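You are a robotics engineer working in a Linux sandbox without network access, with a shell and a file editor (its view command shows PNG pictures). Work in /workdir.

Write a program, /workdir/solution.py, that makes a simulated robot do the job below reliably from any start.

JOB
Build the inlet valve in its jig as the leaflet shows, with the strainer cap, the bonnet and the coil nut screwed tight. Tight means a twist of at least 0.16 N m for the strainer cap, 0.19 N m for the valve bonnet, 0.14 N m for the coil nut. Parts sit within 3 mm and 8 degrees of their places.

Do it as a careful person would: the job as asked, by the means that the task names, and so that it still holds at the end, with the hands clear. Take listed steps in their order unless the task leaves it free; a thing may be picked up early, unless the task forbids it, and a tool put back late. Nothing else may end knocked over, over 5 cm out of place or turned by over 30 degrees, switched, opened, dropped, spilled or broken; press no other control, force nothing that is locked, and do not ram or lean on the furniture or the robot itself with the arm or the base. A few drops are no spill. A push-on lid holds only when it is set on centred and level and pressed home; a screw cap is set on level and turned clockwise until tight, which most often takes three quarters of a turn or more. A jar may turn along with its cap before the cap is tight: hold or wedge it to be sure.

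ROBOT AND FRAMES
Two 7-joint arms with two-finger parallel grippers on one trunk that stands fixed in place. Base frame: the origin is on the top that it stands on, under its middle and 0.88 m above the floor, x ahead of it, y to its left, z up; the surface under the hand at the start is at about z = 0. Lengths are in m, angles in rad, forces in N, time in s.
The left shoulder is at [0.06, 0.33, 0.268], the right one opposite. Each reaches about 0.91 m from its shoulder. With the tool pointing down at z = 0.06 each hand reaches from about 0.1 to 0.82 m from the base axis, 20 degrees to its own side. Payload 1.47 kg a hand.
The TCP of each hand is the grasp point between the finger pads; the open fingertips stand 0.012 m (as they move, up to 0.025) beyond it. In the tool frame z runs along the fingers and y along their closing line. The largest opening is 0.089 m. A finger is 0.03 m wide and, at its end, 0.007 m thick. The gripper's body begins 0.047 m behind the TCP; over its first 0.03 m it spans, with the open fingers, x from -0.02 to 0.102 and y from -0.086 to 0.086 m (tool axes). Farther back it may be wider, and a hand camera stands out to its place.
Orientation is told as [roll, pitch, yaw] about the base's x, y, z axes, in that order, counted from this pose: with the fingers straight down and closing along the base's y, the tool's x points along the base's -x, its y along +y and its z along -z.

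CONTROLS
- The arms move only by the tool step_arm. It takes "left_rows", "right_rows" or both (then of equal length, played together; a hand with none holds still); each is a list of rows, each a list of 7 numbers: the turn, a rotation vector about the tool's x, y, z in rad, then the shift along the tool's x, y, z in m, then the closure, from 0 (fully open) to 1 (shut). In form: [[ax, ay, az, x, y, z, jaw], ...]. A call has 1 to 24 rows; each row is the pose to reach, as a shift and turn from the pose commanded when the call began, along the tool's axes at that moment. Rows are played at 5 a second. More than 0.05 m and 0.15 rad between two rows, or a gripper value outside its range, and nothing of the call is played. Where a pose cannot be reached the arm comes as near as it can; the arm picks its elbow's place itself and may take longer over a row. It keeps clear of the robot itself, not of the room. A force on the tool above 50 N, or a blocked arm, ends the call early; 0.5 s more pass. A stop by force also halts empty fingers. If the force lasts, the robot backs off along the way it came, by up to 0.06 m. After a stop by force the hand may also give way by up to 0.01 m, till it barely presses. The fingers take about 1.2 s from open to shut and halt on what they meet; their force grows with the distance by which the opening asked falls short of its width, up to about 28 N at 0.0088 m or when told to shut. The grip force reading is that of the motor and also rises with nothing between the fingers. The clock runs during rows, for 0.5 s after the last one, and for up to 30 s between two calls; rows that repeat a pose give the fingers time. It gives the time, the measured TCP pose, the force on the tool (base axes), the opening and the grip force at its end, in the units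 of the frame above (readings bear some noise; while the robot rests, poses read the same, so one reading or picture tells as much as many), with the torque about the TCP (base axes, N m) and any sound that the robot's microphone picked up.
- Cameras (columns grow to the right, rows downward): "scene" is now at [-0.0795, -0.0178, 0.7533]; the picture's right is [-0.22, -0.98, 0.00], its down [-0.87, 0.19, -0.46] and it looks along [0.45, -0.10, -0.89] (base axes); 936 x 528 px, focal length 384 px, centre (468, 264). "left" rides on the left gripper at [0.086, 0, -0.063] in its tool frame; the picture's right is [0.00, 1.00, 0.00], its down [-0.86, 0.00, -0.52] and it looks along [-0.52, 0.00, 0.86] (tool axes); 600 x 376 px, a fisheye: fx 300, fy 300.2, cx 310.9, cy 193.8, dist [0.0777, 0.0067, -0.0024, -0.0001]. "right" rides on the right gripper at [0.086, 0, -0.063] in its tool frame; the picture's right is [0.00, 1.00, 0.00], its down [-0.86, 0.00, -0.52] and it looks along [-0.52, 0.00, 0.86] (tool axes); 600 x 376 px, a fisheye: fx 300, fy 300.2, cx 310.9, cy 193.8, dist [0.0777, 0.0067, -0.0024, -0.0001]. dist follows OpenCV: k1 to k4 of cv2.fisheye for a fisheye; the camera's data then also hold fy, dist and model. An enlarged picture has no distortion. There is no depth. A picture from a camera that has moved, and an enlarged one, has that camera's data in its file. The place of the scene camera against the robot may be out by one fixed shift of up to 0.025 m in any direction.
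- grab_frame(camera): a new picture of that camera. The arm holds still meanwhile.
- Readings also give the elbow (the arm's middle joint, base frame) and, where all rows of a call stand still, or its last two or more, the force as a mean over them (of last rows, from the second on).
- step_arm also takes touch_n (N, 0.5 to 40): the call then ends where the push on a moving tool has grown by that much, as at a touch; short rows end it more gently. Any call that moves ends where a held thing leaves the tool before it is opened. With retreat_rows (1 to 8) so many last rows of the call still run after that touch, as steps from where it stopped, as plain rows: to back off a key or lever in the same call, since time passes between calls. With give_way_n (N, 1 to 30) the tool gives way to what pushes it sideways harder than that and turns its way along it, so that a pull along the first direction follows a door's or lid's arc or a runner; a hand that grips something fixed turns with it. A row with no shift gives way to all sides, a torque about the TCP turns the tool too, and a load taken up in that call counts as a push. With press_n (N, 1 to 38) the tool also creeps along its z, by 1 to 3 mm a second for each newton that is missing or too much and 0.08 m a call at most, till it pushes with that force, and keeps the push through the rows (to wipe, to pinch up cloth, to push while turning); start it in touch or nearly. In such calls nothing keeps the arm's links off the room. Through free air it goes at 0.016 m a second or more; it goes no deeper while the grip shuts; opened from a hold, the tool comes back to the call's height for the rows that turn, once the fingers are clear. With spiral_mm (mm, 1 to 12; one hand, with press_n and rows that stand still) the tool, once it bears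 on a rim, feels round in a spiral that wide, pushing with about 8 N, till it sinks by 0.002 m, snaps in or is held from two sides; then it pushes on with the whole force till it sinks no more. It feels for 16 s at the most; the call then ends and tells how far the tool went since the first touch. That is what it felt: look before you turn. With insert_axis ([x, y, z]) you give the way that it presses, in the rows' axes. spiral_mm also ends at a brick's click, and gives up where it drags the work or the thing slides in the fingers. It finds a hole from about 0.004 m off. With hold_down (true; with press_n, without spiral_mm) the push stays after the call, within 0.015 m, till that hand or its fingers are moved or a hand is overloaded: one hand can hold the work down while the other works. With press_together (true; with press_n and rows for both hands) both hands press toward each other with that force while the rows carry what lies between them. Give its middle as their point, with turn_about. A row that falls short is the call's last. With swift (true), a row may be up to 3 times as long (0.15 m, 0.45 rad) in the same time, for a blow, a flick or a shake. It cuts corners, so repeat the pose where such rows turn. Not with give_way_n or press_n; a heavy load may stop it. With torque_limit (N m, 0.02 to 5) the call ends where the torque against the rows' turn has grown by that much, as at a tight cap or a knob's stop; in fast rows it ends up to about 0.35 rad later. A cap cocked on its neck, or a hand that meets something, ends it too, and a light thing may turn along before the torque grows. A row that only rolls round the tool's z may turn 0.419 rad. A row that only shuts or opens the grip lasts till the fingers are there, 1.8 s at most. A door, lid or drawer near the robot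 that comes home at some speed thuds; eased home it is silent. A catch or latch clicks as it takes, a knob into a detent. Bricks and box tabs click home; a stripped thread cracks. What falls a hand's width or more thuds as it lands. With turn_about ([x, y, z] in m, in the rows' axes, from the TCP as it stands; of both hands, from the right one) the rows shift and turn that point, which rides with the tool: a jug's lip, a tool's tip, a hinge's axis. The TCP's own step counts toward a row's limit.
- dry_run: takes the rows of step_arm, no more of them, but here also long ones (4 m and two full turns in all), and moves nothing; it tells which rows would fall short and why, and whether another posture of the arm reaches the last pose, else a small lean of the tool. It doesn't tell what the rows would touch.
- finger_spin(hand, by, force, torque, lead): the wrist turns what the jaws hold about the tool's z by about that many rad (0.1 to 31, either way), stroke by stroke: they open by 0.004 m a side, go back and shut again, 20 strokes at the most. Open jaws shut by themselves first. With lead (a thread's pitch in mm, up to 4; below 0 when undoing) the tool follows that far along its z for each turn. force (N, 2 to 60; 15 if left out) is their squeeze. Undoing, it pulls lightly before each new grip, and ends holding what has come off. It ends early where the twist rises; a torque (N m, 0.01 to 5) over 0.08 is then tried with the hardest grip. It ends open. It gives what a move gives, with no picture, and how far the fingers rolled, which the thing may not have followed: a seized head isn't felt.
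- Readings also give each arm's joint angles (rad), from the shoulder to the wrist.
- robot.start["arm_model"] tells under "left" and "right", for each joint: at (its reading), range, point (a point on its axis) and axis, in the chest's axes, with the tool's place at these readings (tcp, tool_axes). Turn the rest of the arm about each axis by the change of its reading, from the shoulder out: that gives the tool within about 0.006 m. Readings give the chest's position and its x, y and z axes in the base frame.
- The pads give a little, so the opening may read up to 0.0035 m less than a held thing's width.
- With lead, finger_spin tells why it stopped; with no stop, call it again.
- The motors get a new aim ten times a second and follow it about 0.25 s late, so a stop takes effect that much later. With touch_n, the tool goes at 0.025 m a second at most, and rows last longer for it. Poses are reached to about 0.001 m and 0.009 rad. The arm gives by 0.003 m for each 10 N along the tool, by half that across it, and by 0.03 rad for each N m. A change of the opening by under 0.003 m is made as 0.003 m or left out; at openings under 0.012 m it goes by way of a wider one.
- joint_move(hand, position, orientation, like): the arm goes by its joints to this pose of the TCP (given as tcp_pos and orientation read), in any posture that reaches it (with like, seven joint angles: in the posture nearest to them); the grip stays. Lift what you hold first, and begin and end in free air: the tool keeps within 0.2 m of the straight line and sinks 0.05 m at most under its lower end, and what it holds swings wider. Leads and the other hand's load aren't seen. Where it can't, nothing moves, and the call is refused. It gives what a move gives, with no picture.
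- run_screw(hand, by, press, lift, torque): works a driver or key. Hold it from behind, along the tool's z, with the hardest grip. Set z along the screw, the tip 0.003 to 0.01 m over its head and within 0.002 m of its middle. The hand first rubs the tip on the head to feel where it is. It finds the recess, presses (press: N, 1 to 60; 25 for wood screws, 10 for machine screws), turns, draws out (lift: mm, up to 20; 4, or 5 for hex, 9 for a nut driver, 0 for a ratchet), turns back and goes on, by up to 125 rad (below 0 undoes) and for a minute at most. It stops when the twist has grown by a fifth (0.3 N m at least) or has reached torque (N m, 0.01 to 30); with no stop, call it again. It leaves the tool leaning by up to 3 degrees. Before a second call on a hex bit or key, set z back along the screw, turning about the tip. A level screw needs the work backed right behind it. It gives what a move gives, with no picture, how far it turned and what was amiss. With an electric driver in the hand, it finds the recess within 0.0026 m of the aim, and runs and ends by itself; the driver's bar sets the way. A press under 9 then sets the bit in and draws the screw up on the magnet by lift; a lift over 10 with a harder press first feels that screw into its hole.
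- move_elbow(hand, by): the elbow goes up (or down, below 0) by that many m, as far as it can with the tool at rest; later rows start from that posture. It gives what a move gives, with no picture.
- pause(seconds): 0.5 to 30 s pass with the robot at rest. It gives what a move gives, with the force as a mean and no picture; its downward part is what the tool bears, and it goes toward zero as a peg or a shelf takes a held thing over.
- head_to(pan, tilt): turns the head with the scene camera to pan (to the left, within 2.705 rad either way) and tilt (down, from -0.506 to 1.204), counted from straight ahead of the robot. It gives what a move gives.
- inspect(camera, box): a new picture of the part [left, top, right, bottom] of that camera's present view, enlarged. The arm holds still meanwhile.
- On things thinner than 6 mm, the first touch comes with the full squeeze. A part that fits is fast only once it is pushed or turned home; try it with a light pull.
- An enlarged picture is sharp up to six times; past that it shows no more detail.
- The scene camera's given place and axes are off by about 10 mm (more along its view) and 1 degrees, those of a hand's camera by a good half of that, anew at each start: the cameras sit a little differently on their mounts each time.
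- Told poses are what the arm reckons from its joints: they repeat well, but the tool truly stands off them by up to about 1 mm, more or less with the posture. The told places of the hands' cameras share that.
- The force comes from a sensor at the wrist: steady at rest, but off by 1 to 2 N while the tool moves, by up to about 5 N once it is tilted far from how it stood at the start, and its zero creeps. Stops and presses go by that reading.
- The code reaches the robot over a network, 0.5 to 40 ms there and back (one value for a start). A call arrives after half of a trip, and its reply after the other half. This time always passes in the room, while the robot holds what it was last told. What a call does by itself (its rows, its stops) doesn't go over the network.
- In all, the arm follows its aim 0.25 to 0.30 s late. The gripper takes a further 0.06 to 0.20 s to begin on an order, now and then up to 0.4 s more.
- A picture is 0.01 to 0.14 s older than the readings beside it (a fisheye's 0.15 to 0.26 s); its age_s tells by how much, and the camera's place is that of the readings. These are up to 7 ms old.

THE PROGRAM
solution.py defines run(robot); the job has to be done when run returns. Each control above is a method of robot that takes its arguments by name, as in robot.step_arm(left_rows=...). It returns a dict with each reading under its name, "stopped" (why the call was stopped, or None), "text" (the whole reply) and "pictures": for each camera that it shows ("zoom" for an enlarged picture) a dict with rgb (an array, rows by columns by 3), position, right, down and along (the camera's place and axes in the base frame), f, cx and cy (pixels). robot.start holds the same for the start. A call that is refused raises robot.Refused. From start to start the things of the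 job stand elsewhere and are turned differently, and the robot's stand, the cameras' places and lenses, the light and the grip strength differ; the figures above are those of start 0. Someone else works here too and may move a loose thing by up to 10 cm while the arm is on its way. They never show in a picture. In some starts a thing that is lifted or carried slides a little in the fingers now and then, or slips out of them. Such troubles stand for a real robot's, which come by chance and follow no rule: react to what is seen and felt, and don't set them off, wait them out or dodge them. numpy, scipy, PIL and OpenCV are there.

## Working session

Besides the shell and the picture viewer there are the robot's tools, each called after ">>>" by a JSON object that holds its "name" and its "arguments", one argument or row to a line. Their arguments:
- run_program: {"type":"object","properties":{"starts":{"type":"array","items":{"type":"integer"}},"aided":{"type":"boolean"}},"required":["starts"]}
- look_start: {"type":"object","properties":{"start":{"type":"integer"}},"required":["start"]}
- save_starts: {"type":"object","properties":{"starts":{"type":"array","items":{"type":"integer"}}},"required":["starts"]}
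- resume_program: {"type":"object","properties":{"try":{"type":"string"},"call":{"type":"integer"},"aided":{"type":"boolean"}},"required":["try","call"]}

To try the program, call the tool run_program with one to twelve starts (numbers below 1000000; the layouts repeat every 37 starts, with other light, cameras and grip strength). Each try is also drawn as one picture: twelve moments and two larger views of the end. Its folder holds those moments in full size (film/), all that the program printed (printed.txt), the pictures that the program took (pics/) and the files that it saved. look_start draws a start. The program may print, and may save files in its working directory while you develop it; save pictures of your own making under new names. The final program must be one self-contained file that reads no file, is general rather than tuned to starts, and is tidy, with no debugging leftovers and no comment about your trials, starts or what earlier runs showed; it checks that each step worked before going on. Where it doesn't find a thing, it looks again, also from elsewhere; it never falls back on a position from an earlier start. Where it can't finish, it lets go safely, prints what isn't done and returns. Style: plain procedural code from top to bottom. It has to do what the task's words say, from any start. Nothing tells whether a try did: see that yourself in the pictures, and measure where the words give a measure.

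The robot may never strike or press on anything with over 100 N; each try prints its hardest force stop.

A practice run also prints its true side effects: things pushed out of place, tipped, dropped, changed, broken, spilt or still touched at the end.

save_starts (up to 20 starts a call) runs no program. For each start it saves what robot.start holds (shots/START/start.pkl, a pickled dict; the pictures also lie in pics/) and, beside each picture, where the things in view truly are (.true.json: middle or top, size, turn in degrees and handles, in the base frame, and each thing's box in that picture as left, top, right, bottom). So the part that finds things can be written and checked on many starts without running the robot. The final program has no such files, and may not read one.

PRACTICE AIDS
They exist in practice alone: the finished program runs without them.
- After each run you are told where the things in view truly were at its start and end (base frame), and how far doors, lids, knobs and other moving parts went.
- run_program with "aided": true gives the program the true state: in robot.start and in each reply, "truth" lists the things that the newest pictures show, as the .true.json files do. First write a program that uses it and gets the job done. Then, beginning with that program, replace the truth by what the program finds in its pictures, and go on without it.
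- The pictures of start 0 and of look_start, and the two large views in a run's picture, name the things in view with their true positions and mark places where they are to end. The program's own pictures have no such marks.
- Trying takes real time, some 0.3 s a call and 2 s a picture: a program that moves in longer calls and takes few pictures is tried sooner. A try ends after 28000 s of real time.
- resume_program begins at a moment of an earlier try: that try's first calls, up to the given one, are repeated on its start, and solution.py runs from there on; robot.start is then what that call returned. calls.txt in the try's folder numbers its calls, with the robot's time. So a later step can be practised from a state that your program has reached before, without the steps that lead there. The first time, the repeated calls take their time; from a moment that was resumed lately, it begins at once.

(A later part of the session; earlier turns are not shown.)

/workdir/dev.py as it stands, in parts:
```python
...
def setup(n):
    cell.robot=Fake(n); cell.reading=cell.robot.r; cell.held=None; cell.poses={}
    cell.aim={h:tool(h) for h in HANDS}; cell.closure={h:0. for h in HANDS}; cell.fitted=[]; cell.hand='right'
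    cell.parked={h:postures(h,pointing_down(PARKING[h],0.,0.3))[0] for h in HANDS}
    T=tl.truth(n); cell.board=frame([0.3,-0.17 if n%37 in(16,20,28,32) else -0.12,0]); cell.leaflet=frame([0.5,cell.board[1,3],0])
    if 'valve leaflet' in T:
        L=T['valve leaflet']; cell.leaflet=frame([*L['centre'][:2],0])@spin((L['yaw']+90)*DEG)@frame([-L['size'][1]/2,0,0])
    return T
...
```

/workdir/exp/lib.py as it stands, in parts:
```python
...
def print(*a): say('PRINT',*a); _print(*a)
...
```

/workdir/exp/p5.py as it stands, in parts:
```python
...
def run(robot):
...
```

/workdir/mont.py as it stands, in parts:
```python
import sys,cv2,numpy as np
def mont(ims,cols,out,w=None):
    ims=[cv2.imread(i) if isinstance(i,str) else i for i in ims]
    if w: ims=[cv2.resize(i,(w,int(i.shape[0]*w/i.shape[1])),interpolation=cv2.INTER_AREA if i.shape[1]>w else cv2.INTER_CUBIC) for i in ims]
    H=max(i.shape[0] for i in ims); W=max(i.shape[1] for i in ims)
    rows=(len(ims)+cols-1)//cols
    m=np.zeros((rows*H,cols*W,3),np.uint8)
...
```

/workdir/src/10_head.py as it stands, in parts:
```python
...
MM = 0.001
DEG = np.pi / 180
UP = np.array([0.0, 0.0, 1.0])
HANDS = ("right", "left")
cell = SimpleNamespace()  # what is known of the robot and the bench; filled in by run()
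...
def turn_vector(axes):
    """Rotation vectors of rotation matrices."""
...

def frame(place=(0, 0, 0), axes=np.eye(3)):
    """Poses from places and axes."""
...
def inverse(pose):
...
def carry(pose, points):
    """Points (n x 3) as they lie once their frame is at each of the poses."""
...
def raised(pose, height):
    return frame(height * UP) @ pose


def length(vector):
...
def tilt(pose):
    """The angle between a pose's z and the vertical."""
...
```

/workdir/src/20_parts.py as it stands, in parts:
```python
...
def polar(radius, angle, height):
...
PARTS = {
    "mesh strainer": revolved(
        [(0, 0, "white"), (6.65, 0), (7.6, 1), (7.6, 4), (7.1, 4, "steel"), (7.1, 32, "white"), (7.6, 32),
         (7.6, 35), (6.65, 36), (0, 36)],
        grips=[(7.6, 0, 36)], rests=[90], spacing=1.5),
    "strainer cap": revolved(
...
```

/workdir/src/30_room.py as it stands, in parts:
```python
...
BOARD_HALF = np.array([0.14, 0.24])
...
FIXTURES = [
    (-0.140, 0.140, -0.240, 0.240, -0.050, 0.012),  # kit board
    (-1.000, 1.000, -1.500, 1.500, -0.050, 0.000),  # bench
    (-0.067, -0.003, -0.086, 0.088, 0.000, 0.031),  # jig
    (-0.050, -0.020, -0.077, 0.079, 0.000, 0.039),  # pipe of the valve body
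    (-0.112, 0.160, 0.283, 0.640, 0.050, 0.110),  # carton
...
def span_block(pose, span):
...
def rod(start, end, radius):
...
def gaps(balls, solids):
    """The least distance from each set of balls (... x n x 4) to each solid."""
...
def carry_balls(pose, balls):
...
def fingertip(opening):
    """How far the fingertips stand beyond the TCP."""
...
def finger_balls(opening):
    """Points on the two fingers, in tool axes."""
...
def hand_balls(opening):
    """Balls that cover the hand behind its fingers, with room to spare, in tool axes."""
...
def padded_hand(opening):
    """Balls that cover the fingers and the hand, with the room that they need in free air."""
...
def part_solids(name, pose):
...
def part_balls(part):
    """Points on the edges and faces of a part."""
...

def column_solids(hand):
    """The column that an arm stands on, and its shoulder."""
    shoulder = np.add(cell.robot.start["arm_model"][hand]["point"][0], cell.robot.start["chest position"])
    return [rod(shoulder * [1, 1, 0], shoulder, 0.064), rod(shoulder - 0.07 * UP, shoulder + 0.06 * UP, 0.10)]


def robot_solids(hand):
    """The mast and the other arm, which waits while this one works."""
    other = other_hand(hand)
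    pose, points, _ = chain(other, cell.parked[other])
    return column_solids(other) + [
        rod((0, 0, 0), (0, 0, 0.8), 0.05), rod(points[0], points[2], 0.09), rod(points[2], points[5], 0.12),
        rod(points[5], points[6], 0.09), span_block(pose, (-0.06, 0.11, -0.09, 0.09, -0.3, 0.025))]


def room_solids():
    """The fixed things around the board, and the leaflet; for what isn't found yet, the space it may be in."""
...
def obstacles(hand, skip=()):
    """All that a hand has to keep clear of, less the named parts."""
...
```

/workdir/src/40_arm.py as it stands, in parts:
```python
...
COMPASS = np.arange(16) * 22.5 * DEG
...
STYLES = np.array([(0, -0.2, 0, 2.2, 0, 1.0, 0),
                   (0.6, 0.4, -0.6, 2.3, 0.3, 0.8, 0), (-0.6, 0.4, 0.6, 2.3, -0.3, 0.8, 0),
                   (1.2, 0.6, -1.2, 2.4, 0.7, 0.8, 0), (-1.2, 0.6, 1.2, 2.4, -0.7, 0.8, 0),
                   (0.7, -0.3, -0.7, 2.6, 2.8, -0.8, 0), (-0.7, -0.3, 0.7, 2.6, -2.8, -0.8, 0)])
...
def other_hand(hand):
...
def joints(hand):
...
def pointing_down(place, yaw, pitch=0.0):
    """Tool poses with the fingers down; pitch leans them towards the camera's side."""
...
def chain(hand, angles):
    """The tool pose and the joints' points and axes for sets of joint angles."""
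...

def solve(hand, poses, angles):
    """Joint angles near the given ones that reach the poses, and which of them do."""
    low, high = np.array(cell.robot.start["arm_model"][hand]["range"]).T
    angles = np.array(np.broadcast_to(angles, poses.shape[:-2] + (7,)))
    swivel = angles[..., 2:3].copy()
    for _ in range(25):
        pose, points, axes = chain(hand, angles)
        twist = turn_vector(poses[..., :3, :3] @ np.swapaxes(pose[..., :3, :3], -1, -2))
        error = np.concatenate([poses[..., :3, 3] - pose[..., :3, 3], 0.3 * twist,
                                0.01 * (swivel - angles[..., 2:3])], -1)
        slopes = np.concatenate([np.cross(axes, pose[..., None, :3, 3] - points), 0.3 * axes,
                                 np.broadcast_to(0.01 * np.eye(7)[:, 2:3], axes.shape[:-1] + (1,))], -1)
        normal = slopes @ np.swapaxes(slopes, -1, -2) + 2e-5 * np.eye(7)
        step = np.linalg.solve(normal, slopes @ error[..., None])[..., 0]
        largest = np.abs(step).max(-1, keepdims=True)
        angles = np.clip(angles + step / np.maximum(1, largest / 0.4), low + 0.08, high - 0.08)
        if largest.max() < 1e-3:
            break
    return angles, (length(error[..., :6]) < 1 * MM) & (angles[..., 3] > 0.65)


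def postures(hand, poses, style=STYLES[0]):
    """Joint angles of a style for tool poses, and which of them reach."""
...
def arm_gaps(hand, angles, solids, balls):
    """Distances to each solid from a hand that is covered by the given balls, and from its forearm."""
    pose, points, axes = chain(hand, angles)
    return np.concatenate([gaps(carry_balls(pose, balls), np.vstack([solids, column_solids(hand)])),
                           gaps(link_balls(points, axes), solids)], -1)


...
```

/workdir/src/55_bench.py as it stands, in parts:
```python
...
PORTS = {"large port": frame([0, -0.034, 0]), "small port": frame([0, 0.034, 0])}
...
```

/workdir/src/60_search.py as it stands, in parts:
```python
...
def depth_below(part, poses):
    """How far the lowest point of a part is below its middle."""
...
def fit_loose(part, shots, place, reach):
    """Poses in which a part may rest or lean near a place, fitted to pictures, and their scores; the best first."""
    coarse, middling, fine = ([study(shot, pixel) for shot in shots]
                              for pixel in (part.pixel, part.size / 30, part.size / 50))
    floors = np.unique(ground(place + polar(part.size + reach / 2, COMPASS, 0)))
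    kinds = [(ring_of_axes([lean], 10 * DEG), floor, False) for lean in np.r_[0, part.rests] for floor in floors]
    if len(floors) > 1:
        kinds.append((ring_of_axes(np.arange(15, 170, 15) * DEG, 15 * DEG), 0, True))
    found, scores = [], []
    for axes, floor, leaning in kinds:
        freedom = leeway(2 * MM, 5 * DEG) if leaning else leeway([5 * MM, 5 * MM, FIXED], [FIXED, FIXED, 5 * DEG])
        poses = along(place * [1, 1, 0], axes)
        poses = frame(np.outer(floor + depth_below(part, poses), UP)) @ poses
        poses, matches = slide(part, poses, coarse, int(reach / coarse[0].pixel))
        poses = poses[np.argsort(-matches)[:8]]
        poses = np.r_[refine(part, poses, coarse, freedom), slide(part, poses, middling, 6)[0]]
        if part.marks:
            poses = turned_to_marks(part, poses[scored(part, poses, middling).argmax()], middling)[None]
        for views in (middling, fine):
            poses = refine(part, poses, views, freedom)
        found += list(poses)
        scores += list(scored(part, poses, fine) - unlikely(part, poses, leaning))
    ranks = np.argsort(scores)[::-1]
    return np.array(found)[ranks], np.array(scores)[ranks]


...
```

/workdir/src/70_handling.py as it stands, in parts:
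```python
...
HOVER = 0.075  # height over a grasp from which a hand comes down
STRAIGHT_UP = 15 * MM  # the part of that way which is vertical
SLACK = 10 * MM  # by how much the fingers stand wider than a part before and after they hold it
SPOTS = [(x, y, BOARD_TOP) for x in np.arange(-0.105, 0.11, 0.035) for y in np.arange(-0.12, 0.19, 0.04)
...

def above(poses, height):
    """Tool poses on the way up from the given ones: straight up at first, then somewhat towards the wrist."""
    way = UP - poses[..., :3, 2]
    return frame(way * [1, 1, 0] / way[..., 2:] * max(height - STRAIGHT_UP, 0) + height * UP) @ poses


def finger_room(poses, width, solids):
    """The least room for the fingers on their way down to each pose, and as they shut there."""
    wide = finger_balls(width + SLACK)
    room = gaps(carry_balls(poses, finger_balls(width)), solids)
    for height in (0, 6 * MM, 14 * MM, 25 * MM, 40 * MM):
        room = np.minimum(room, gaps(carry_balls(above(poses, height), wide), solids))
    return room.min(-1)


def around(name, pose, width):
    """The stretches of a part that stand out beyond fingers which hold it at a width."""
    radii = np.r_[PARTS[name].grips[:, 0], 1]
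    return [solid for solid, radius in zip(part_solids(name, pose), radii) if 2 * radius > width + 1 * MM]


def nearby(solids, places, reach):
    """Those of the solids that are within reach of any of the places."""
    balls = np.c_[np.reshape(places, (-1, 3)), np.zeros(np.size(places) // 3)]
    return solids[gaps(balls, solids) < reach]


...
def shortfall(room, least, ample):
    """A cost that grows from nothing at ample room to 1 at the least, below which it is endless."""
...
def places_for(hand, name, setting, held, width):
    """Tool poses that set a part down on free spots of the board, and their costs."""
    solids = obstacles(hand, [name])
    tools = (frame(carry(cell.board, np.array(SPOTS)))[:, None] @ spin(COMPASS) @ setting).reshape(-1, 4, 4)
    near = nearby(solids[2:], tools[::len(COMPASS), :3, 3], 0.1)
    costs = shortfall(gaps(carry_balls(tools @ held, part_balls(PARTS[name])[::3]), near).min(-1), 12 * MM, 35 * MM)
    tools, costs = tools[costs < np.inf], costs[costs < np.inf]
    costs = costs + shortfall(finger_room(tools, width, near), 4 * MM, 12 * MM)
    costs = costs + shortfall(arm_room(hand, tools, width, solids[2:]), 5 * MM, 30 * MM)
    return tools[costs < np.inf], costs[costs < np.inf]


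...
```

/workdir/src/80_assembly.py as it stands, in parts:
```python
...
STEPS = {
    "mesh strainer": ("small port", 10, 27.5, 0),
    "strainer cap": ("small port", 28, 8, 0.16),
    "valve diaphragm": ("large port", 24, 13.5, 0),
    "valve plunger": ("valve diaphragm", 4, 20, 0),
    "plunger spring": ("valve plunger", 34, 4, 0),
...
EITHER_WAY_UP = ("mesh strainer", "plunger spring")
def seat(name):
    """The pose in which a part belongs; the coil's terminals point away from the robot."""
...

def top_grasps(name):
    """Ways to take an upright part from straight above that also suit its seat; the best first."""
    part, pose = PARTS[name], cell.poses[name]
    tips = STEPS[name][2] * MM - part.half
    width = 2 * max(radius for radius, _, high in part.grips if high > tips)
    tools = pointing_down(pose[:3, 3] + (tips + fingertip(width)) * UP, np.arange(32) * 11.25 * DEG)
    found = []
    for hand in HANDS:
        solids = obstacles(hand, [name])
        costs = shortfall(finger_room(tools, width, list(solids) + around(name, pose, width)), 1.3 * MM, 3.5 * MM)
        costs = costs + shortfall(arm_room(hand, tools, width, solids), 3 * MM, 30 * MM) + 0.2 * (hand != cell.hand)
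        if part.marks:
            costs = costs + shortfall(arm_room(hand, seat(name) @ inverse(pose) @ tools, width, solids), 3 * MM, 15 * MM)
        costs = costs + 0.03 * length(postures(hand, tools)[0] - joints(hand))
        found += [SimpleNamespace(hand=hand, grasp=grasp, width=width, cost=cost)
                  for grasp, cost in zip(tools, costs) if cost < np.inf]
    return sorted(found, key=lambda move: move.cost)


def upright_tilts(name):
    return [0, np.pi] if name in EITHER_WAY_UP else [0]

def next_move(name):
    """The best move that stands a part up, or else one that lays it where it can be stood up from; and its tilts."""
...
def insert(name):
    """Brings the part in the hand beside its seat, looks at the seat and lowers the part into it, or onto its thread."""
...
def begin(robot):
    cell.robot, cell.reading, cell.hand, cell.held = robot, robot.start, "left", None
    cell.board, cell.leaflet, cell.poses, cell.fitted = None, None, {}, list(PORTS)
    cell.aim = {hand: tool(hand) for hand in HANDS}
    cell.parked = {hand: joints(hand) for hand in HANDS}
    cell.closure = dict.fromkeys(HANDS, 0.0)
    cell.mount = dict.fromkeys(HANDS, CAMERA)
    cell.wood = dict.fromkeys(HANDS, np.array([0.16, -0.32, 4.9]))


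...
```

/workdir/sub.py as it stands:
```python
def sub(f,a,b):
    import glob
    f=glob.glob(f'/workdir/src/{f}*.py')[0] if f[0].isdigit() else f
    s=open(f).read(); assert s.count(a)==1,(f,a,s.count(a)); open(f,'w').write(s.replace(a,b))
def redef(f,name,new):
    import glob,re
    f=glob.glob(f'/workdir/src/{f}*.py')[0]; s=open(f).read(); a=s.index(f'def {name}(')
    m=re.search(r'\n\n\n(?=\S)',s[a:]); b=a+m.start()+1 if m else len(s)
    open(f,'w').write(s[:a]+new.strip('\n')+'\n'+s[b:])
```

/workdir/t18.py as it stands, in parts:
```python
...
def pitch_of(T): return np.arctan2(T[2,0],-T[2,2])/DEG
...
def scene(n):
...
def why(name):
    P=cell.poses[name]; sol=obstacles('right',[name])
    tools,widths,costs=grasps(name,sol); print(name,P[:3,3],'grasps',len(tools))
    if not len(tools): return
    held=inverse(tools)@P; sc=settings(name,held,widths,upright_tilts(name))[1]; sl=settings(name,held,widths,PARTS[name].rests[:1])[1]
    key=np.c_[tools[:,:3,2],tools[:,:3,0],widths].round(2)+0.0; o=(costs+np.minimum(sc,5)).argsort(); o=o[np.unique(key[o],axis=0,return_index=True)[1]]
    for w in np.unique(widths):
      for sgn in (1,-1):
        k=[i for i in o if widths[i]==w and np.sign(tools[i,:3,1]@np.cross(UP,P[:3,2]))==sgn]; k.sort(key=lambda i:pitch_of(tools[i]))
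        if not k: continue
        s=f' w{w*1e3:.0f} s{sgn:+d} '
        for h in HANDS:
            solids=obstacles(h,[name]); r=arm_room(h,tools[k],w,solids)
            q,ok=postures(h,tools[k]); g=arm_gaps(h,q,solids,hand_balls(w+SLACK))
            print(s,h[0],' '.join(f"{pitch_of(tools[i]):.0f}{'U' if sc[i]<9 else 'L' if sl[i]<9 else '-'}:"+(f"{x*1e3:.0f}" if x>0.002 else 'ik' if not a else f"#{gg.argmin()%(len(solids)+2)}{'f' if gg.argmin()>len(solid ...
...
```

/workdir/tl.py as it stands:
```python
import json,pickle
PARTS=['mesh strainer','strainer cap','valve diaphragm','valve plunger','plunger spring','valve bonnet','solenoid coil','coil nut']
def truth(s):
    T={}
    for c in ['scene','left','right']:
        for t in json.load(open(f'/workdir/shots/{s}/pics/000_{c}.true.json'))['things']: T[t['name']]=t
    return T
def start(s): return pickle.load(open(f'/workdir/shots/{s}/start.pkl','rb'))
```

```bash
cd /workdir && cp -r src src_ctx5 && python3 - <<'E'
from sub import *
redef('40','solve','''
def solve(hand, poses, angles):
    """Joint angles near the given ones that reach the poses, and which of them do."""
    low, high = np.array(cell.robot.start["arm_model"][hand]["range"]).T
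    for _ in range(25):
        pose, points, axes = chain(hand, angles)
        twist = turn_vector(poses[..., :3, :3] @ np.swapaxes(pose[..., :3, :3], -1, -2))
        error = np.concatenate([poses[..., :3, 3] - pose[..., :3, 3], 0.3 * twist], -1)
        slopes = np.concatenate([np.cross(axes, pose[..., None, :3, 3] - points), 0.3 * axes], -1)
        normal = slopes @ np.swapaxes(slopes, -1, -2) + 2e-5 * np.eye(7)
        step = np.linalg.solve(normal, slopes @ error[..., None])[..., 0]
        largest = np.abs(step).max(-1, keepdims=True)
        angles = np.clip(angles + step / np.maximum(1, largest / 0.4), low + 0.08, high - 0.08)
        if largest.max() < 1e-3:
            break
    return angles, (length(error) < 1 * MM) & (angles[..., 3] > 0.6)
''')
redef('30','column_solids','''
def column_solids(hand):
    """The column that an arm stands on, and its shoulder."""
    shoulder = np.add(cell.robot.start["arm_model"][hand]["point"][0], cell.robot.start["chest position"])
    return [rod(shoulder * [1, 1, 0], shoulder, 0.064), rod(shoulder - 0.07 * UP, shoulder + 0.06 * UP, 0.08)]
''')
redef('30','robot_solids','''
def robot_solids(hand):
    """The mast and the other arm, which waits while this one works."""
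    other = other_hand(hand)
    pose, points, axes = chain(other, cell.parked[other])
    return column_solids(other) + [
        rod((0, 0, 0), (0, 0, 0.8), 0.05), rod(points[1] - 0.11 * axes[1], points[1] + 0.11 * axes[1], 0.07),
        rod(points[0], points[2], 0.08), rod(points[2], points[5], 0.12), rod(points[5], points[6], 0.09),
        span_block(pose, (-0.06, 0.11, -0.09, 0.09, -0.3, 0.025))]
''')
sub('10','return frame(height * UP) @ pose','return frame(np.multiply.outer(height, UP)) @ pose')
sub('60','poses = frame(np.outer(floor + depth_below(part, poses), UP)) @ poses','poses = raised(poses, floor + depth_below(part, poses))')
redef('70','above','''
def above(poses, height):
    """Tool poses on the way up from the given ones.

    The way is straight up at first; then it leans towards the wrist, and out from under what overhangs the bench.
    """
    if height <= STRAIGHT_UP:
        return raised(poses, height)
    overhangs = [span_block(cell.board, span) for span in FIXTURES if 0.02 < span[4] < 0.1]
    probes = np.pad(poses[..., None, None, :3, 3], [(0, 0)] * poses.ndim + [(0, 1)]) + np.eye(3, 4, -1)[:, None] * MM
    room = gaps(probes + [0, 0, 0.05, 0], overhangs).min(-1)
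    way = UP - poses[..., :3, 2]
    lean = way[..., :2] / way[..., 2:] + (room[..., 1:] - room[..., :1]) / MM * (1 - room[..., :1] / 0.05).clip(0, 1)
    return frame(np.insert(lean * (height - STRAIGHT_UP), 2, height, -1)) @ poses
''')
redef('70','finger_room','''
def finger_room(poses, width, solids, own=()):
    """The least room for the fingers on their way down past a part's own solids to each pose, and as they shut."""
    wide = finger_balls(width + SLACK)
    room = gaps(carry_balls(poses, finger_balls(width)), solids).min(-1)
    for height in (0, 6 * MM, 14 * MM, 25 * MM, 40 * MM):
        room = np.minimum(room, gaps(carry_balls(above(poses, height), wide), [*solids, *own]).min(-1))
    return room
''')
s=open('src/70_handling.py').read(); a=s.index('def around('); b=s.index('def nearby('); open('src/70_handling.py','w').write(s[:a]+s[b:])
redef('70','arm_room','''
def arm_room(hand, poses, width, solids, styles=STYLES[:1]):
    """The least room for the hand and the arm on the way down to each pose, and the posture to come down from.

    It is -1 where a pose is out of reach. Room in any but the first style counts for less.
    """
    room, starts = gaps(carry_balls(poses, hand_balls(width + SLACK)), solids).min(-1), np.zeros((len(poses), 7))
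    kept = np.flatnonzero(room > 0)
    if len(kept):
        hovers, reached = postures(hand, above(poses[kept], HOVER), styles[:, None])
        angles, rooms = hovers, arm_gaps(hand, hovers, solids, padded_hand(width + SLACK)).min(-1) - 5 * MM
        for height in (HOVER / 2, 0):
            angles, there = solve(hand, above(poses[kept], height), angles)
            rooms = np.minimum(rooms, arm_gaps(hand, angles, solids, hand_balls(width + SLACK)).min(-1))
            reached &= there & (np.abs(angles[..., 6]) < 2.9)
        rooms[~reached] = -1
        rooms[1:] = 8 * MM * np.tanh(rooms[1:] / (12 * MM))
        room[kept], starts[kept] = rooms.max(0), hovers[rooms.argmax(0), np.arange(len(kept))]
    return room, starts
''')
redef('70','holds','''
def holds(name):
    """Ways for level jaws to shut on a part, across a stretch or end to end.

    Gives for each of these the width, the tool poses and the length that the pads get of the part.
    """
    part, pose = PARTS[name], cell.poses[name]
    yaws = COMPASS if tilt(pose) < 3 * DEG else np.arctan2(pose[1, 2], pose[0, 2]) + np.array([0, np.pi])
    pitches = np.arange(-45, 71, 15 if len(yaws) > 2 else 5) * DEG
    kinds = [(2 * radius, yaws, np.outer(np.arange(low + MM / 2, high, MM), UP))
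             for radius, low, high in part.grips if radius > 5 * MM]
    if abs(tilt(pose) - 90 * DEG) < 5 * DEG:
        kinds.append((2 * part.half, yaws + 90 * DEG, polar(0.5 * MM, COMPASS[::2], 0)))
    for width, yaws, line in kinds:
        tip, span = fingertip(width), np.ptp(line[:, 2]) / 2
        tools = pointing_down(carry(pose, line).mean(0), *np.meshgrid(yaws, pitches)).reshape(-1, 1, 4, 4)
        steps = np.meshgrid(np.arange(-0.016 - span, 0.016 + span, 3 * MM), 0, np.arange(-span, 0.02 + span, 2.5 * MM))
        tools = (tools @ frame(np.stack(steps, -1).reshape(-1, 3) - tip * UP)).reshape(-1, 4, 4)
        sunk = pose[2, 3] - depth_below(part, pose) + 1.9 * MM - carry(tools, finger_balls(width)[[0, 8], :3])[..., 2]
        tools = raised(tools, sunk.max(-1).clip(0))[sunk.max(-1) < 2.5 * MM]
        x, _, z = np.moveaxis(carry(inverse(tools) @ pose, line), -1, 0)
        overlap = ((np.abs(x) < 13.5 * MM) & (z < tip - 1 * MM) & (z > tip - 0.03)).sum(-1) * MM
        yield width, tools[overlap > 3.5 * MM], overlap[overlap > 3.5 * MM]
''')
redef('70','grasps','''
def grasps(name):
    """Ways to take a part as it lies, with room for the fingers: tool poses, widths and costs."""
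    pose, found = cell.poses[name], []
    near = nearby(obstacles(cell.hand, [name]), pose[:3, 3], 0.09)
    for width, tools, overlap in holds(name):
        costs = shortfall(finger_room(tools, width, near, part_solids(name, pose)), 1.3 * MM, 3.5 * MM)
        costs = costs + shortfall(overlap, 3 * MM, 14 * MM) + 10 * length((inverse(tools) @ pose)[:, :3, 3])
        found.append((tools, np.full(len(costs), width), costs + 0.3 * np.arccos(-tools[:, 2, 2].clip(-1))))
    tools, widths, costs = (np.concatenate(column) for column in zip(*found))
    return tools[costs < np.inf], widths[costs < np.inf], costs[costs < np.inf]
''')
redef('70','settings','''
def settings(name, held, widths, leans, drop=0):
    """For each way of holding a part, the best tool pose that sets it down at one of the tilts, and its cost.

    The poses are those over the origin of a level floor. A part may be let go so far over the floor and, if it has
    a broad foot, a little askew.
    """
    part, endwise = PARTS[name], np.abs(held[:, 1, 2]) > 0.9
    upright = np.where(endwise, 90 * DEG, np.arctan2(held[:, 0, 2], -held[:, 2, 2]))
    askew = 0.55 * np.arctan2(part.grips[part.grips[:, 1].argmin(), 0], part.half)
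    options = [(lean * side, 0) for lean in leans for side in (-1, 1)]
    options += [(share * askew, 2 * share ** 2) for share in np.linspace(-1, 1, 7) if 0 in leans and askew > 13 * DEG]
    pitches = (upright + np.array(options)[:, :1] + np.pi) % (2 * np.pi) - np.pi
    tools = pointing_down((0, 0, 0), 0, pitches)
    tools = frame(depth_below(part, tools @ held)[..., None] * UP - (tools @ held)[..., :3, 3]) @ tools
    costs = 0.3 * np.abs(pitches) + np.array(options)[:, 1:] + np.where(endwise & (np.abs(pitches) > 0.1), np.inf, 0)
    for width in np.unique(widths):
        for balls, least, ample in ((finger_balls(width), 1.5, 4), (hand_balls(width + SLACK), 2, 15)):
            room = (carry(tools[:, widths == width], balls[:, :3])[..., 2] - balls[:, 3]).min(-1)
            costs[:, widths == width] += shortfall(room, least * MM - drop, ample * MM)
    return tools[costs.argmin(0), np.arange(len(held))], costs.min(0)
''')
sub('70','costs = costs + shortfall(arm_room(hand, tools, width, solids[2:]), 5 * MM, 30 * MM)','costs = costs + shortfall(arm_room(hand, tools, width, solids[2:])[0], 5 * MM, 30 * MM)')
redef('70','moves','''
def mistrust(hand, tools):
    """A cost for grasps that are like one that has failed."""
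    return sum(2.0 * (length((tools - failed.grasp)[:, :3].swapaxes(1, 2)) @ [1, 0, 1, 10] < 0.45)
               for failed in cell.failed if failed.hand == hand)


def moves(name, leans):
    """Ways to take a part and set it down on the board at one of the tilts; the best first."""
    pose, picks, found = cell.poses[name], [], []
    tools, widths, costs = grasps(name)
    if not len(tools):
        return []
    held = inverse(tools) @ pose
    setting, setting_costs = settings(name, held, widths, leans)
    costs = costs + setting_costs
    ranks = costs.argsort()[:np.isfinite(costs).sum()]
    kinds = np.c_[tools[ranks, :3, 2], tools[ranks, :3, 0], widths[ranks]].round(2) + 0.0
    ranks = ranks[np.unique(kinds, axis=0, return_index=True)[1]]
    for hand in HANDS:
        for width in np.unique(widths[ranks]):
            alike = ranks[widths[ranks] == width]
            room, starts = arm_room(hand, tools[alike], width, obstacles(hand, [name]), STYLES)
            totals = costs[alike] + shortfall(room, 2 * MM, 15 * MM) + mistrust(hand, tools[alike])
            picks += [(totals[row] + 0.1 * (hand != cell.hand), hand, alike[row], starts[row])
                      for row in np.flatnonzero(totals < np.inf)]
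    for total, hand, best, start in sorted(picks, key=lambda row: row[0])[:16]:
        if not found or total + 0.3 < min(move.cost for move in found):
            places, place_costs = places_for(hand, name, setting[best], held[best], widths[best])
            found += [SimpleNamespace(hand=hand, grasp=tools[best], width=widths[best], posture=start, rest=rest,
                                      cost=total + cost + length(rest[:3, 3] - pose[:3, 3]))
                      for rest, cost in zip(places @ held[best], place_costs)]
    return sorted(found, key=lambda move: move.cost)
''')
redef('80','top_grasps','''
def top_grasps(name):
    """Ways to take an upright part from straight above that also suit its seat; the best first."""
    part, pose = PARTS[name], cell.poses[name]
    tips = STEPS[name][2] * MM - part.half
    width = 2 * max(radius for radius, _, high in part.grips if high > tips)
    tools = pointing_down(pose[:3, 3] + (tips + fingertip(width)) * UP, np.arange(32) * 11.25 * DEG)
    found = []
    for hand in HANDS:
        solids = obstacles(hand, [name])
        room, starts = arm_room(hand, tools, width, solids)
        costs = shortfall(finger_room(tools, width, solids, part_solids(name, pose)), 1.3 * MM, 3.5 * MM)
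        costs = costs + shortfall(room, 3 * MM, 30 * MM) + mistrust(hand, tools)
        if part.marks:
            room = arm_room(hand, seat(name) @ inverse(pose) @ tools, width, solids)[0]
            costs = costs + shortfall(room, 3 * MM, 15 * MM)
        costs = costs + 0.2 * (hand != cell.hand) + 0.03 * length(starts - joints(hand))
        found += [SimpleNamespace(hand=hand, grasp=grasp, width=width, posture=start, cost=cost)
                  for grasp, start, cost in zip(tools, starts, costs) if cost < np.inf]
    return sorted(found, key=lambda move: move.cost)
''')
sub('80','cell.poses, cell.fitted = None, None, {}, list(PORTS)','cell.poses, cell.fitted, cell.failed = None, None, {}, list(PORTS), []')
sub('dev.py',"cell.fitted=[];","cell.fitted=[]; cell.failed=[];")
E
cat > t22.py <<'E'
from t18 import *
def show(name):
    t=time.time()
    try:
        m,l=next_move(name); r=f"{m.hand} w{m.width*1e3:.0f} pitch {pitch_of(m.grasp):.0f} cost {m.cost:.2f} -> tilt {tilt(m.rest)/DEG:.0f} at {m.rest[:2,3].round(2)} q {m.posture.round(1)}"
    except Trouble as e: r='NONE'
    return r+' %.0fs'%(time.time()-t)
if __name__=='__main__':
  for n,name,x,y,lean,az in [(6,'valve bonnet',.198,-.306,113,-82),(7,'valve bonnet',.4055,-.33,113,-175),(7,'mesh strainer',.41,.148,90,58),(23,'mesh strainer',.415,.142,90,90),(23,'plunger spring',.2186,-.369,90,-78),(35,'plunger spring',.312,-.388,90,92),(31,'plunger spring',.25,-.373,90,90)]:
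    T=scene(n); cell.poses[name]=rest(name,x,y,lean,az); print('L',n,name,show(name))
E
python3 t22.py
```

```text
L 6 valve bonnet right w50 pitch -40 cost 1.27 -> tilt 113 at [0.4 0. ] q [ 1.1 -0.6  0.1  2.9 -0.4  1.4 -0.5] 31s
L 7 valve bonnet right w50 pitch -40 cost 2.26 -> tilt 6 at [ 0.37 -0.24] q [ 2.7  0.7 -2.3  3.   1.9  0.3  1.6] 29s
L 7 mesh strainer NONE 1s
L 23 mesh strainer right w15 pitch -25 cost 1.54 -> tilt 180 at [0.4  0.04] q [0.8 0.3 0.  2.1 0.7 0.5 1.8] 1s
L 23 plunger spring right w12 pitch -10 cost 1.66 -> tilt 90 at [ 0.34 -0.24] q [ 0.6 -0.4 -0.4  2.8  2.7 -0.8  2. ] 6s
L 35 plunger spring left w12 pitch 60 cost 3.25 -> tilt 14 at [ 0.34 -0.24] q [ 1.   0.7  0.2  1.7  2.2  0.3 -2.6] 6s
L 31 plunger spring right w12 pitch 10 cost 1.38 -> tilt 90 at [ 0.34 -0.24] q [ 0.7 -0.2 -0.5  2.7  2.7 -0.7 -1. ] 5s
```

```bash
cd /workdir && python3 - <<'E'
from sub import *
redef('70','arm_room','''
def arm_room(hand, poses, width, solids, styles=STYLES[:1]):
    """The least room for the hand and the arm on the way down to each pose, and the posture to come down from.

    The room is -1 where a pose is out of reach.
    """
    room, starts = gaps(carry_balls(poses, hand_balls(width + SLACK)), solids).min(-1), np.zeros((len(poses), 7))
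    kept = np.flatnonzero(room > 0)
    if len(kept):
        hovers, reached = postures(hand, above(poses[kept], HOVER), styles[:, None])
        angles, rooms = hovers, arm_gaps(hand, hovers, solids, padded_hand(width + SLACK)).min(-1) - 5 * MM
        for height in (HOVER / 2, 0):
            angles, there = solve(hand, above(poses[kept], height), angles)
            rooms = np.minimum(rooms, arm_gaps(hand, angles, solids, hand_balls(width + SLACK)).min(-1))
            reached &= there & (np.abs(angles[..., 6]) < 2.9)
        rooms[~reached] = -1
        best = (shortfall(rooms, 2 * MM, 15 * MM) + contortion(hovers)).argmin(0), np.arange(len(kept))
        room[kept], starts[kept] = rooms[best], hovers[best]
    return room, starts


def contortion(angles):
    """A cost for postures in which the upper arm or the forearm is twisted."""
    return 0.08 * (angles[..., 2] ** 2 + angles[..., 4] ** 2)
''')
sub('70',"shortfall(room, 2 * MM, 15 * MM) + mistrust","shortfall(room, 2 * MM, 15 * MM) + contortion(starts) + mistrust")
E
cat > t23.py <<'E'
from t22 import *
T=scene(7); name='mesh strainer'; P=cell.poses[name]=rest(name,.41,.148,90,58)
sol=obstacles('right',[name])
for w,tools,ov in holds(name):
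    r=finger_room(tools,w,sol,part_solids(name,P)); p=np.array([pitch_of(t) for t in tools]).round(); s=np.sign(tools[:,0,1])
    for sg in (1,-1):
        out=[]
        for a in np.unique(p):
            k=np.flatnonzero((p==a)&(s==sg))
            if not len(k): continue
            hr=gaps(carry_balls(tools[k],hand_balls(w+SLACK)),sol); b=np.minimum(r[k]*2,hr.min(-1)).argmax()
            out.append(f'{a:.0f}:{r[k][b]*1e3:.1f}/{hr[b].min()*1e3:.0f}#{hr[b].argmin()}')
        print(round(w*1e3),sg,' '.join(out))
import cProfile,pstats
T=scene(6); cell.poses['valve bonnet']=rest('valve bonnet',.198,-.306,113,-82)
cProfile.run("print(show('valve bonnet'))",'/tmp/p'); pstats.Stats('/tmp/p').sort_stats('cumtime').print_stats(14)
E
python3 t23.py | cut -c1-420 | grep -v '^$'
```

```text
15 1 -45:-13.6/-50#4 -40:-6.4/-44#4 -35:-3.6/-41#4 -30:-2.9/-40#4 -25:-3.7/-39#4 -20:-4.8/-34#4 -15:-4.3/-29#4 -10:-4.7/-29#4 -5:-4.4/-30#4 0:-8.8/-30#4 5:-6.2/-24#4 10:-1.8/-18#4 15:-1.2/-10#4 20:-0.3/-5#4 25:-0.0/-0#4 30:0.9/4#4 35:-0.2/5#4 40:-0.1/9#4 45:0.6/11#4 50:0.5/12#4 55:0.6/11#0 60:0.1/7#0 65:-0.1/-1#0 70:-1.6/-11#0
15 -1 -45:-1.7/-20#0 -40:-0.7/-9#0 -35:0.4/1#0 -30:0.1/3#4 -25:0.4/-0#4 -20:-1.5/-3#4 -15:-2.9/-7#4 -10:-5.0/-11#4 -5:-7.2/-12#4 0:-6.9/-13#4 5:-4.5/-17#4 10:-4.6/-22#4 15:-4.7/-28#4 20:-4.6/-33#4 25:-3.4/-38#4 30:-7.0/-40#4 35:-5.8/-41#4 40:-6.9/-44#4 45:-19.5/-50#4 50:-18.6/-55#4 55:-22.0/-52#4 60:-23.4/-49#4 65:-22.9/-47#4 70:-20.1/-41#4
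36 1 -45:-19.8/-50#4 -40:-19.1/-44#4 -35:-17.7/-43#4 -30:-15.9/-44#4 -25:-15.0/-42#4 -20:-18.1/-44#4 -15:-17.5/-51#4 -10:-15.5/-49#4 -5:-13.7/-42#4 0:-11.8/-34#4 5:-11.2/-31#4 10:-12.6/-27#4 15:-14.3/-28#4 20:-15.7/-28#4 25:-16.7/-26#4 30:-15.1/-22#4 35:-14.3/-20#4 40:-12.8/-16#4 45:-13.2/-27#19 50:-12.1/-47#19 55:-11.2/-66#19 60:-10.3/-66#19 65:-9.2/-63#19 70:-9.4/-68#19
36 -1 -45:-13.4/-27#19 -40:-12.8/-17#19 -35:-13.9/-20#4 -30:-16.0/-24#4 -25:-16.6/-26#4 -20:-15.7/-30#4 -15:-14.3/-29#4 -10:-12.6/-28#4 -5:-11.4/-32#4 0:-12.7/-36#4 5:-14.5/-38#4 10:-16.3/-39#4 15:-18.1/-41#4 20:-18.4/-43#4 25:-16.5/-42#4 30:-16.1/-42#4 35:-19.0/-44#4 40:-19.7/-45#4 45:-18.6/-51#4 50:-19.9/-58#4 55:-20.2/-65#4 60:-22.9/-58#4 65:-22.9/-69#4 70:-20.4/-83#4
right w50 pitch 50 cost 1.15 -> tilt 113 at [0.4 0. ] q [ 0.5 -0.4  0.7  2.8 -0.2  1.4  2.6] 26s
Mon Dec 28 11:28:32 2026    /tmp/p
         2043854 function calls (2026731 primitive calls) in 25.767 seconds
   Ordered by: cumulative time
   List reduced from 286 to 14 due to restriction <14>
   ncalls  tottime  percall  cumtime  percall filename:lineno(function)
        1    0.000    0.000   25.767   25.767 {built-in method builtins.exec}
        1    0.000    0.000   25.767   25.767 <string>:1(<module>)
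        1    0.000    0.000   25.767   25.767 /workdir/t22.py:2(show)
        1    0.000    0.000   25.766   25.766 /workdir/src/80_assembly.py:54(next_move)
       12    0.008    0.001   25.765    2.147 /workdir/src/70_handling.py:148(moves)
       34    0.043    0.001   16.884    0.497 /workdir/src/70_handling.py:27(finger_room)
       12    0.008    0.001   16.861    1.405 /workdir/src/70_handling.py:96(grasps)
17892/778   11.053    0.001   15.237    0.020 /workdir/src/30_room.py:52(gaps)
      768    4.752    0.006    4.757    0.006 /workdir/src/10_head.py:61(carry)
       12    0.423    0.035    4.225    0.352 /workdir/src/70_handling.py:108(settings)
    39750    3.934    0.000    3.934    0.000 {method 'reduce' of 'numpy.ufunc' objects}
       58    0.007    0.000    3.818    0.066 /workdir/src/70_handling.py:42(arm_room)
    10167    0.012    0.000    3.786    0.000 {method 'min' of 'numpy.ndarray' objects}
```

```bash
cd /workdir && python3 - <<'E'
from sub import *
redef('70','finger_room','''
def finger_room(poses, width, solids, own=()):
    """The least room for the fingers on their way down past a part's own solids to each pose, and as they shut."""
    room = gaps(carry_balls(poses, finger_balls(width)), solids).min(-1)
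    for height in (0, 6 * MM, 14 * MM, 25 * MM, 40 * MM):
        wide = carry_balls(above(poses[room > 0], height), finger_balls(width + SLACK))
        room[room > 0] = np.minimum(room[room > 0], gaps(wide, [*solids, *own]).min(-1))
    return room
''')
sub('70','SLACK = 10 * MM','SLACK = 9 * MM')
sub('70','part_solids(name, pose)), 1.3 * MM, 3.5 * MM)','part_solids(name, pose)), 0.4 * MM, 3.5 * MM)')
sub('70','''        steps = np.meshgrid(np.arange(-0.016 - span, 0.016 + span, 3 * MM), 0, np.arange(-span, 0.02 + span, 2.5 * MM))''',
'''        step = 2 * MM + 0.04 * part.size
        steps = np.meshgrid(np.arange(-0.016 - span, 0.016 + span, step), 0, np.arange(-span, 0.02 + span, step))''')
sub('70','[sunk.max(-1) < 2.5 * MM]','[sunk.max(-1) < step]')
E
python3 t22.py
cat > t24.py <<'E'
"""Monte-Carlo coverage of the planner for dropped parts: t24.py seed count"""
from t22 import *
rng=np.random.default_rng(int(sys.argv[1])); bad=0; N=int(sys.argv[2]); k=0
while k<N:
    n=rng.integers(37); T=scene(n); i=rng.integers(8); name=list(STEPS)[i]; part=PARTS[name]
    for o in list(STEPS)[:i]: cell.poses[o]=seat(o); cell.fitted.append(o)
    for o in list(STEPS)[i+1:]:
        if o in T and abs(T[o]['tilt'])<3: cell.poses[o]=frame(T[o]['centre'])
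    lean=rng.choice(np.r_[0,part.rests/DEG,part.rests[:1]/DEG,part.rests[:1]/DEG]); az=rng.uniform(-180,180)
    x,y=cell.board[:2,3]+rng.uniform(-1,1,2)*(BOARD_HALF+0.05)
    P=rest(name,x,y,lean,az)
    g=gaps(carry_balls(P,part_balls(part)),list(obstacles('right',[name]))+column_solids('right'))
    if g.min()<-0.0005 or np.abs(g[:2]).min()>0.001: continue
    k+=1; cell.poses[name]=P
    if name in EITHER_WAY_UP and lean>90: continue
    if lean==0 and top_grasps(name): continue
    r=show(name); loc=(np.array([x,y])-cell.board[:2,3]).round(3)
    if 'NONE' in r or float(r.split('cost ')[1][:4])>2.6: print(f"({n},'{name}',{x:.4f},{y:.4f},{lean:.0f},{az:.0f}),",loc,r[:60],flush=True); bad+='NONE' in r
print('bad',bad,'of',N)
E
(timeout 560 python3 t24.py 1 90 > /tmp/a1 & timeout 560 python3 t24.py 2 90 > /tmp/a2; wait; cat /tmp/a1 /tmp/a2)
```

```text
L 6 valve bonnet right w50 pitch 45 cost 1.11 -> tilt 113 at [0.37 0.  ] q [ 1.1 -0.4  0.1  2.9 -0.4  1.4  2.7] 12s
L 7 valve bonnet left w18 pitch -30 cost 2.31 -> tilt 6 at [ 0.37 -0.24] q [ 1.1  1.   0.3  0.9 -0.8  1.2 -1.5] 13s
L 7 mesh strainer left w15 pitch 55 cost 2.29 -> tilt 180 at [0.4  0.04] q [ 1.   0.4  0.1  2.1 -0.8  1.4  2.6] 7s
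L 23 mesh strainer right w15 pitch -25 cost 1.34 -> tilt 180 at [0.4  0.04] q [0.8 0.3 0.1 2.1 0.7 0.5 1.8] 0s
L 23 plunger spring right w12 pitch -10 cost 1.88 -> tilt 90 at [ 0.34 -0.24] q [ 0.6 -0.4 -0.4  2.8  2.7 -0.8  2. ] 5s
L 35 plunger spring right w12 pitch 60 cost 3.22 -> tilt 14 at [ 0.34 -0.24] q [ 1.8  0.  -1.1  2.7 -0.8  1.3  2.8] 6s
L 31 plunger spring left w12 pitch 15 cost 1.50 -> tilt 90 at [ 0.34 -0.24] q [ 0.9  0.9  0.5  1.3 -0.4  0.8 -0.1] 5s
(33,'strainer cap',0.2166,-0.1286,180,90), [-0.083 -0.009] NONE 0s
(1,'valve bonnet',0.1122,-0.2578,113,-37), [-0.188 -0.138] NONE 2s
(7,'coil nut',0.4044,0.0489,180,170), [0.104 0.169] NONE 0s
(4,'coil nut',0.2582,0.1553,90,123), [-0.042  0.275] NONE 0s
(9,'valve diaphragm',0.1386,0.1485,113,-90), [-0.161  0.268] left w32 pitch -25 cost 3.80 -> tilt 21 at [0.4 0. ] q [ 1.3
(1,'valve plunger',0.2565,-0.3985,90,-124), [-0.043 -0.278] NONE 0s
(16,'coil nut',0.2050,-0.2284,180,43), [-0.095 -0.058] NONE 0s
(30,'coil nut',0.1348,-0.3797,180,31), [-0.165 -0.26 ] NONE 0s
(14,'coil nut',0.1566,0.1502,180,-26), [-0.143  0.27 ] NONE 0s
(9,'plunger spring',0.2643,-0.2361,90,175), [-0.036 -0.116] left w12 pitch -5 cost 3.55 -> tilt 20 at [0.4 0. ] q [ 1.3 
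(11,'plunger spring',0.3432,-0.3876,90,-119), [ 0.043 -0.268] right w12 pitch 55 cost 3.57 -> tilt 90 at [0.2 0. ] q [ 0.3
(33,'plunger spring',0.4619,-0.4088,90,19), [ 0.162 -0.289] NONE 0s
(25,'plunger spring',0.2891,0.0956,90,-5), [-0.011  0.216] right w12 pitch -5 cost 3.57 -> tilt 20 at [0.4 0. ] q [ 1. 
(33,'coil nut',0.3007,-0.2790,180,104), [ 0.001 -0.159] NONE 0s
(33,'valve diaphragm',0.2453,-0.2858,113,49), [-0.055 -0.166] right w18 pitch -10 cost 4.04 -> tilt 32 at [0.4 0. ] q [ 0.
(18,'plunger spring',0.2751,0.0951,90,-106), [-0.025  0.215] right w12 pitch 55 cost 3.78 -> tilt 14 at [0.3  0.04] q [-0
bad 10 of 90
(20,'coil nut',0.4776,-0.0638,180,48), [0.178 0.106] NONE 0s
(3,'plunger spring',0.3549,-0.1742,90,126), [ 0.055 -0.054] right w12 pitch -5 cost 3.32 -> tilt 20 at [0.4 0. ] q [ 0.6
(23,'valve diaphragm',0.1483,-0.3876,113,-102), [-0.152 -0.268] NONE 1s
(0,'plunger spring',0.3015,0.1337,90,43), [0.002 0.254] NONE 0s
(17,'strainer cap',0.4209,-0.3418,180,-12), [ 0.121 -0.222] NONE 0s
(25,'plunger spring',0.4487,-0.2701,90,69), [ 0.149 -0.15 ] NONE 0s
(35,'valve diaphragm',0.4761,0.1630,180,176), [0.176 0.283] NONE 0s
(23,'coil nut',0.4644,-0.2051,180,57), [ 0.164 -0.085] NONE 0s
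(13,'valve plunger',0.2248,0.1383,90,142), [-0.075  0.258] NONE 0s
(14,'coil nut',0.2078,-0.2519,180,45), [-0.092 -0.132] NONE 0s
(17,'plunger spring',0.3959,0.0697,90,-119), [0.096 0.19 ] left w12 pitch 60 cost 2.73 -> tilt 14 at [0.4  0.04] q [ 1.
(17,'plunger spring',0.2321,-0.2430,90,112), [-0.068 -0.123] left w12 pitch -5 cost 3.57 -> tilt 20 at [0.4 0. ] q [ 0.8 
bad 9 of 90
```

```bash
cd /workdir && cat > t25.py <<'E'
from t22 import *
T=scene(33); name='coil nut'; P=cell.poses[name]=rest(name,.35,-.2,180,58)
tools,widths,costs=grasps(name); held=inverse(tools)@P
s,sc=settings(name,held,widths,PARTS[name].rests[:1])
p=np.array([pitch_of(t) for t in tools]).round()
for w in np.unique(widths):
    print(w,[(a,(costs+sc)[(p==a)&(widths==w)].min().round(1),costs[(p==a)&(widths==w)].min().round(1)) for a in np.unique(p[widths==w])])
print(len(moves(name,PARTS[name].rests[:1])))
E
python3 t25.py | sed 's/np.float64//g'
```

```text
0.028 [((-45.0), (inf), (1.2)), ((-40.0), (inf), (1.2)), ((-35.0), (inf), (1.1)), ((-30.0), (inf), (1.1)), ((-25.0), (inf), (1.1)), ((-20.0), (inf), (1.0)), ((-15.0), (inf), (1.0)), ((-10.0), (inf), (1.0)), ((-5.0), (inf), (0.9)), ((0.0), (inf), (0.9)), ((5.0), (inf), (0.9)), ((10.0), (inf), (1.0)), ((15.0), (inf), (1.0)), ((20.0), (inf), (1.0)), ((25.0), (inf), (1.1)), ((30.0), (inf), (1.1)), ((35.0), (inf), (1.1)), ((40.0), (inf), (1.1)), ((45.0), (inf), (1.2)), ((50.0), (inf), (1.2)), ((55.0), (inf), (1.2)), ((60.0), (inf), (1.4)), ((65.0), (2.3), (1.4)), ((70.0), (1.6), (1.4))]
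0
```

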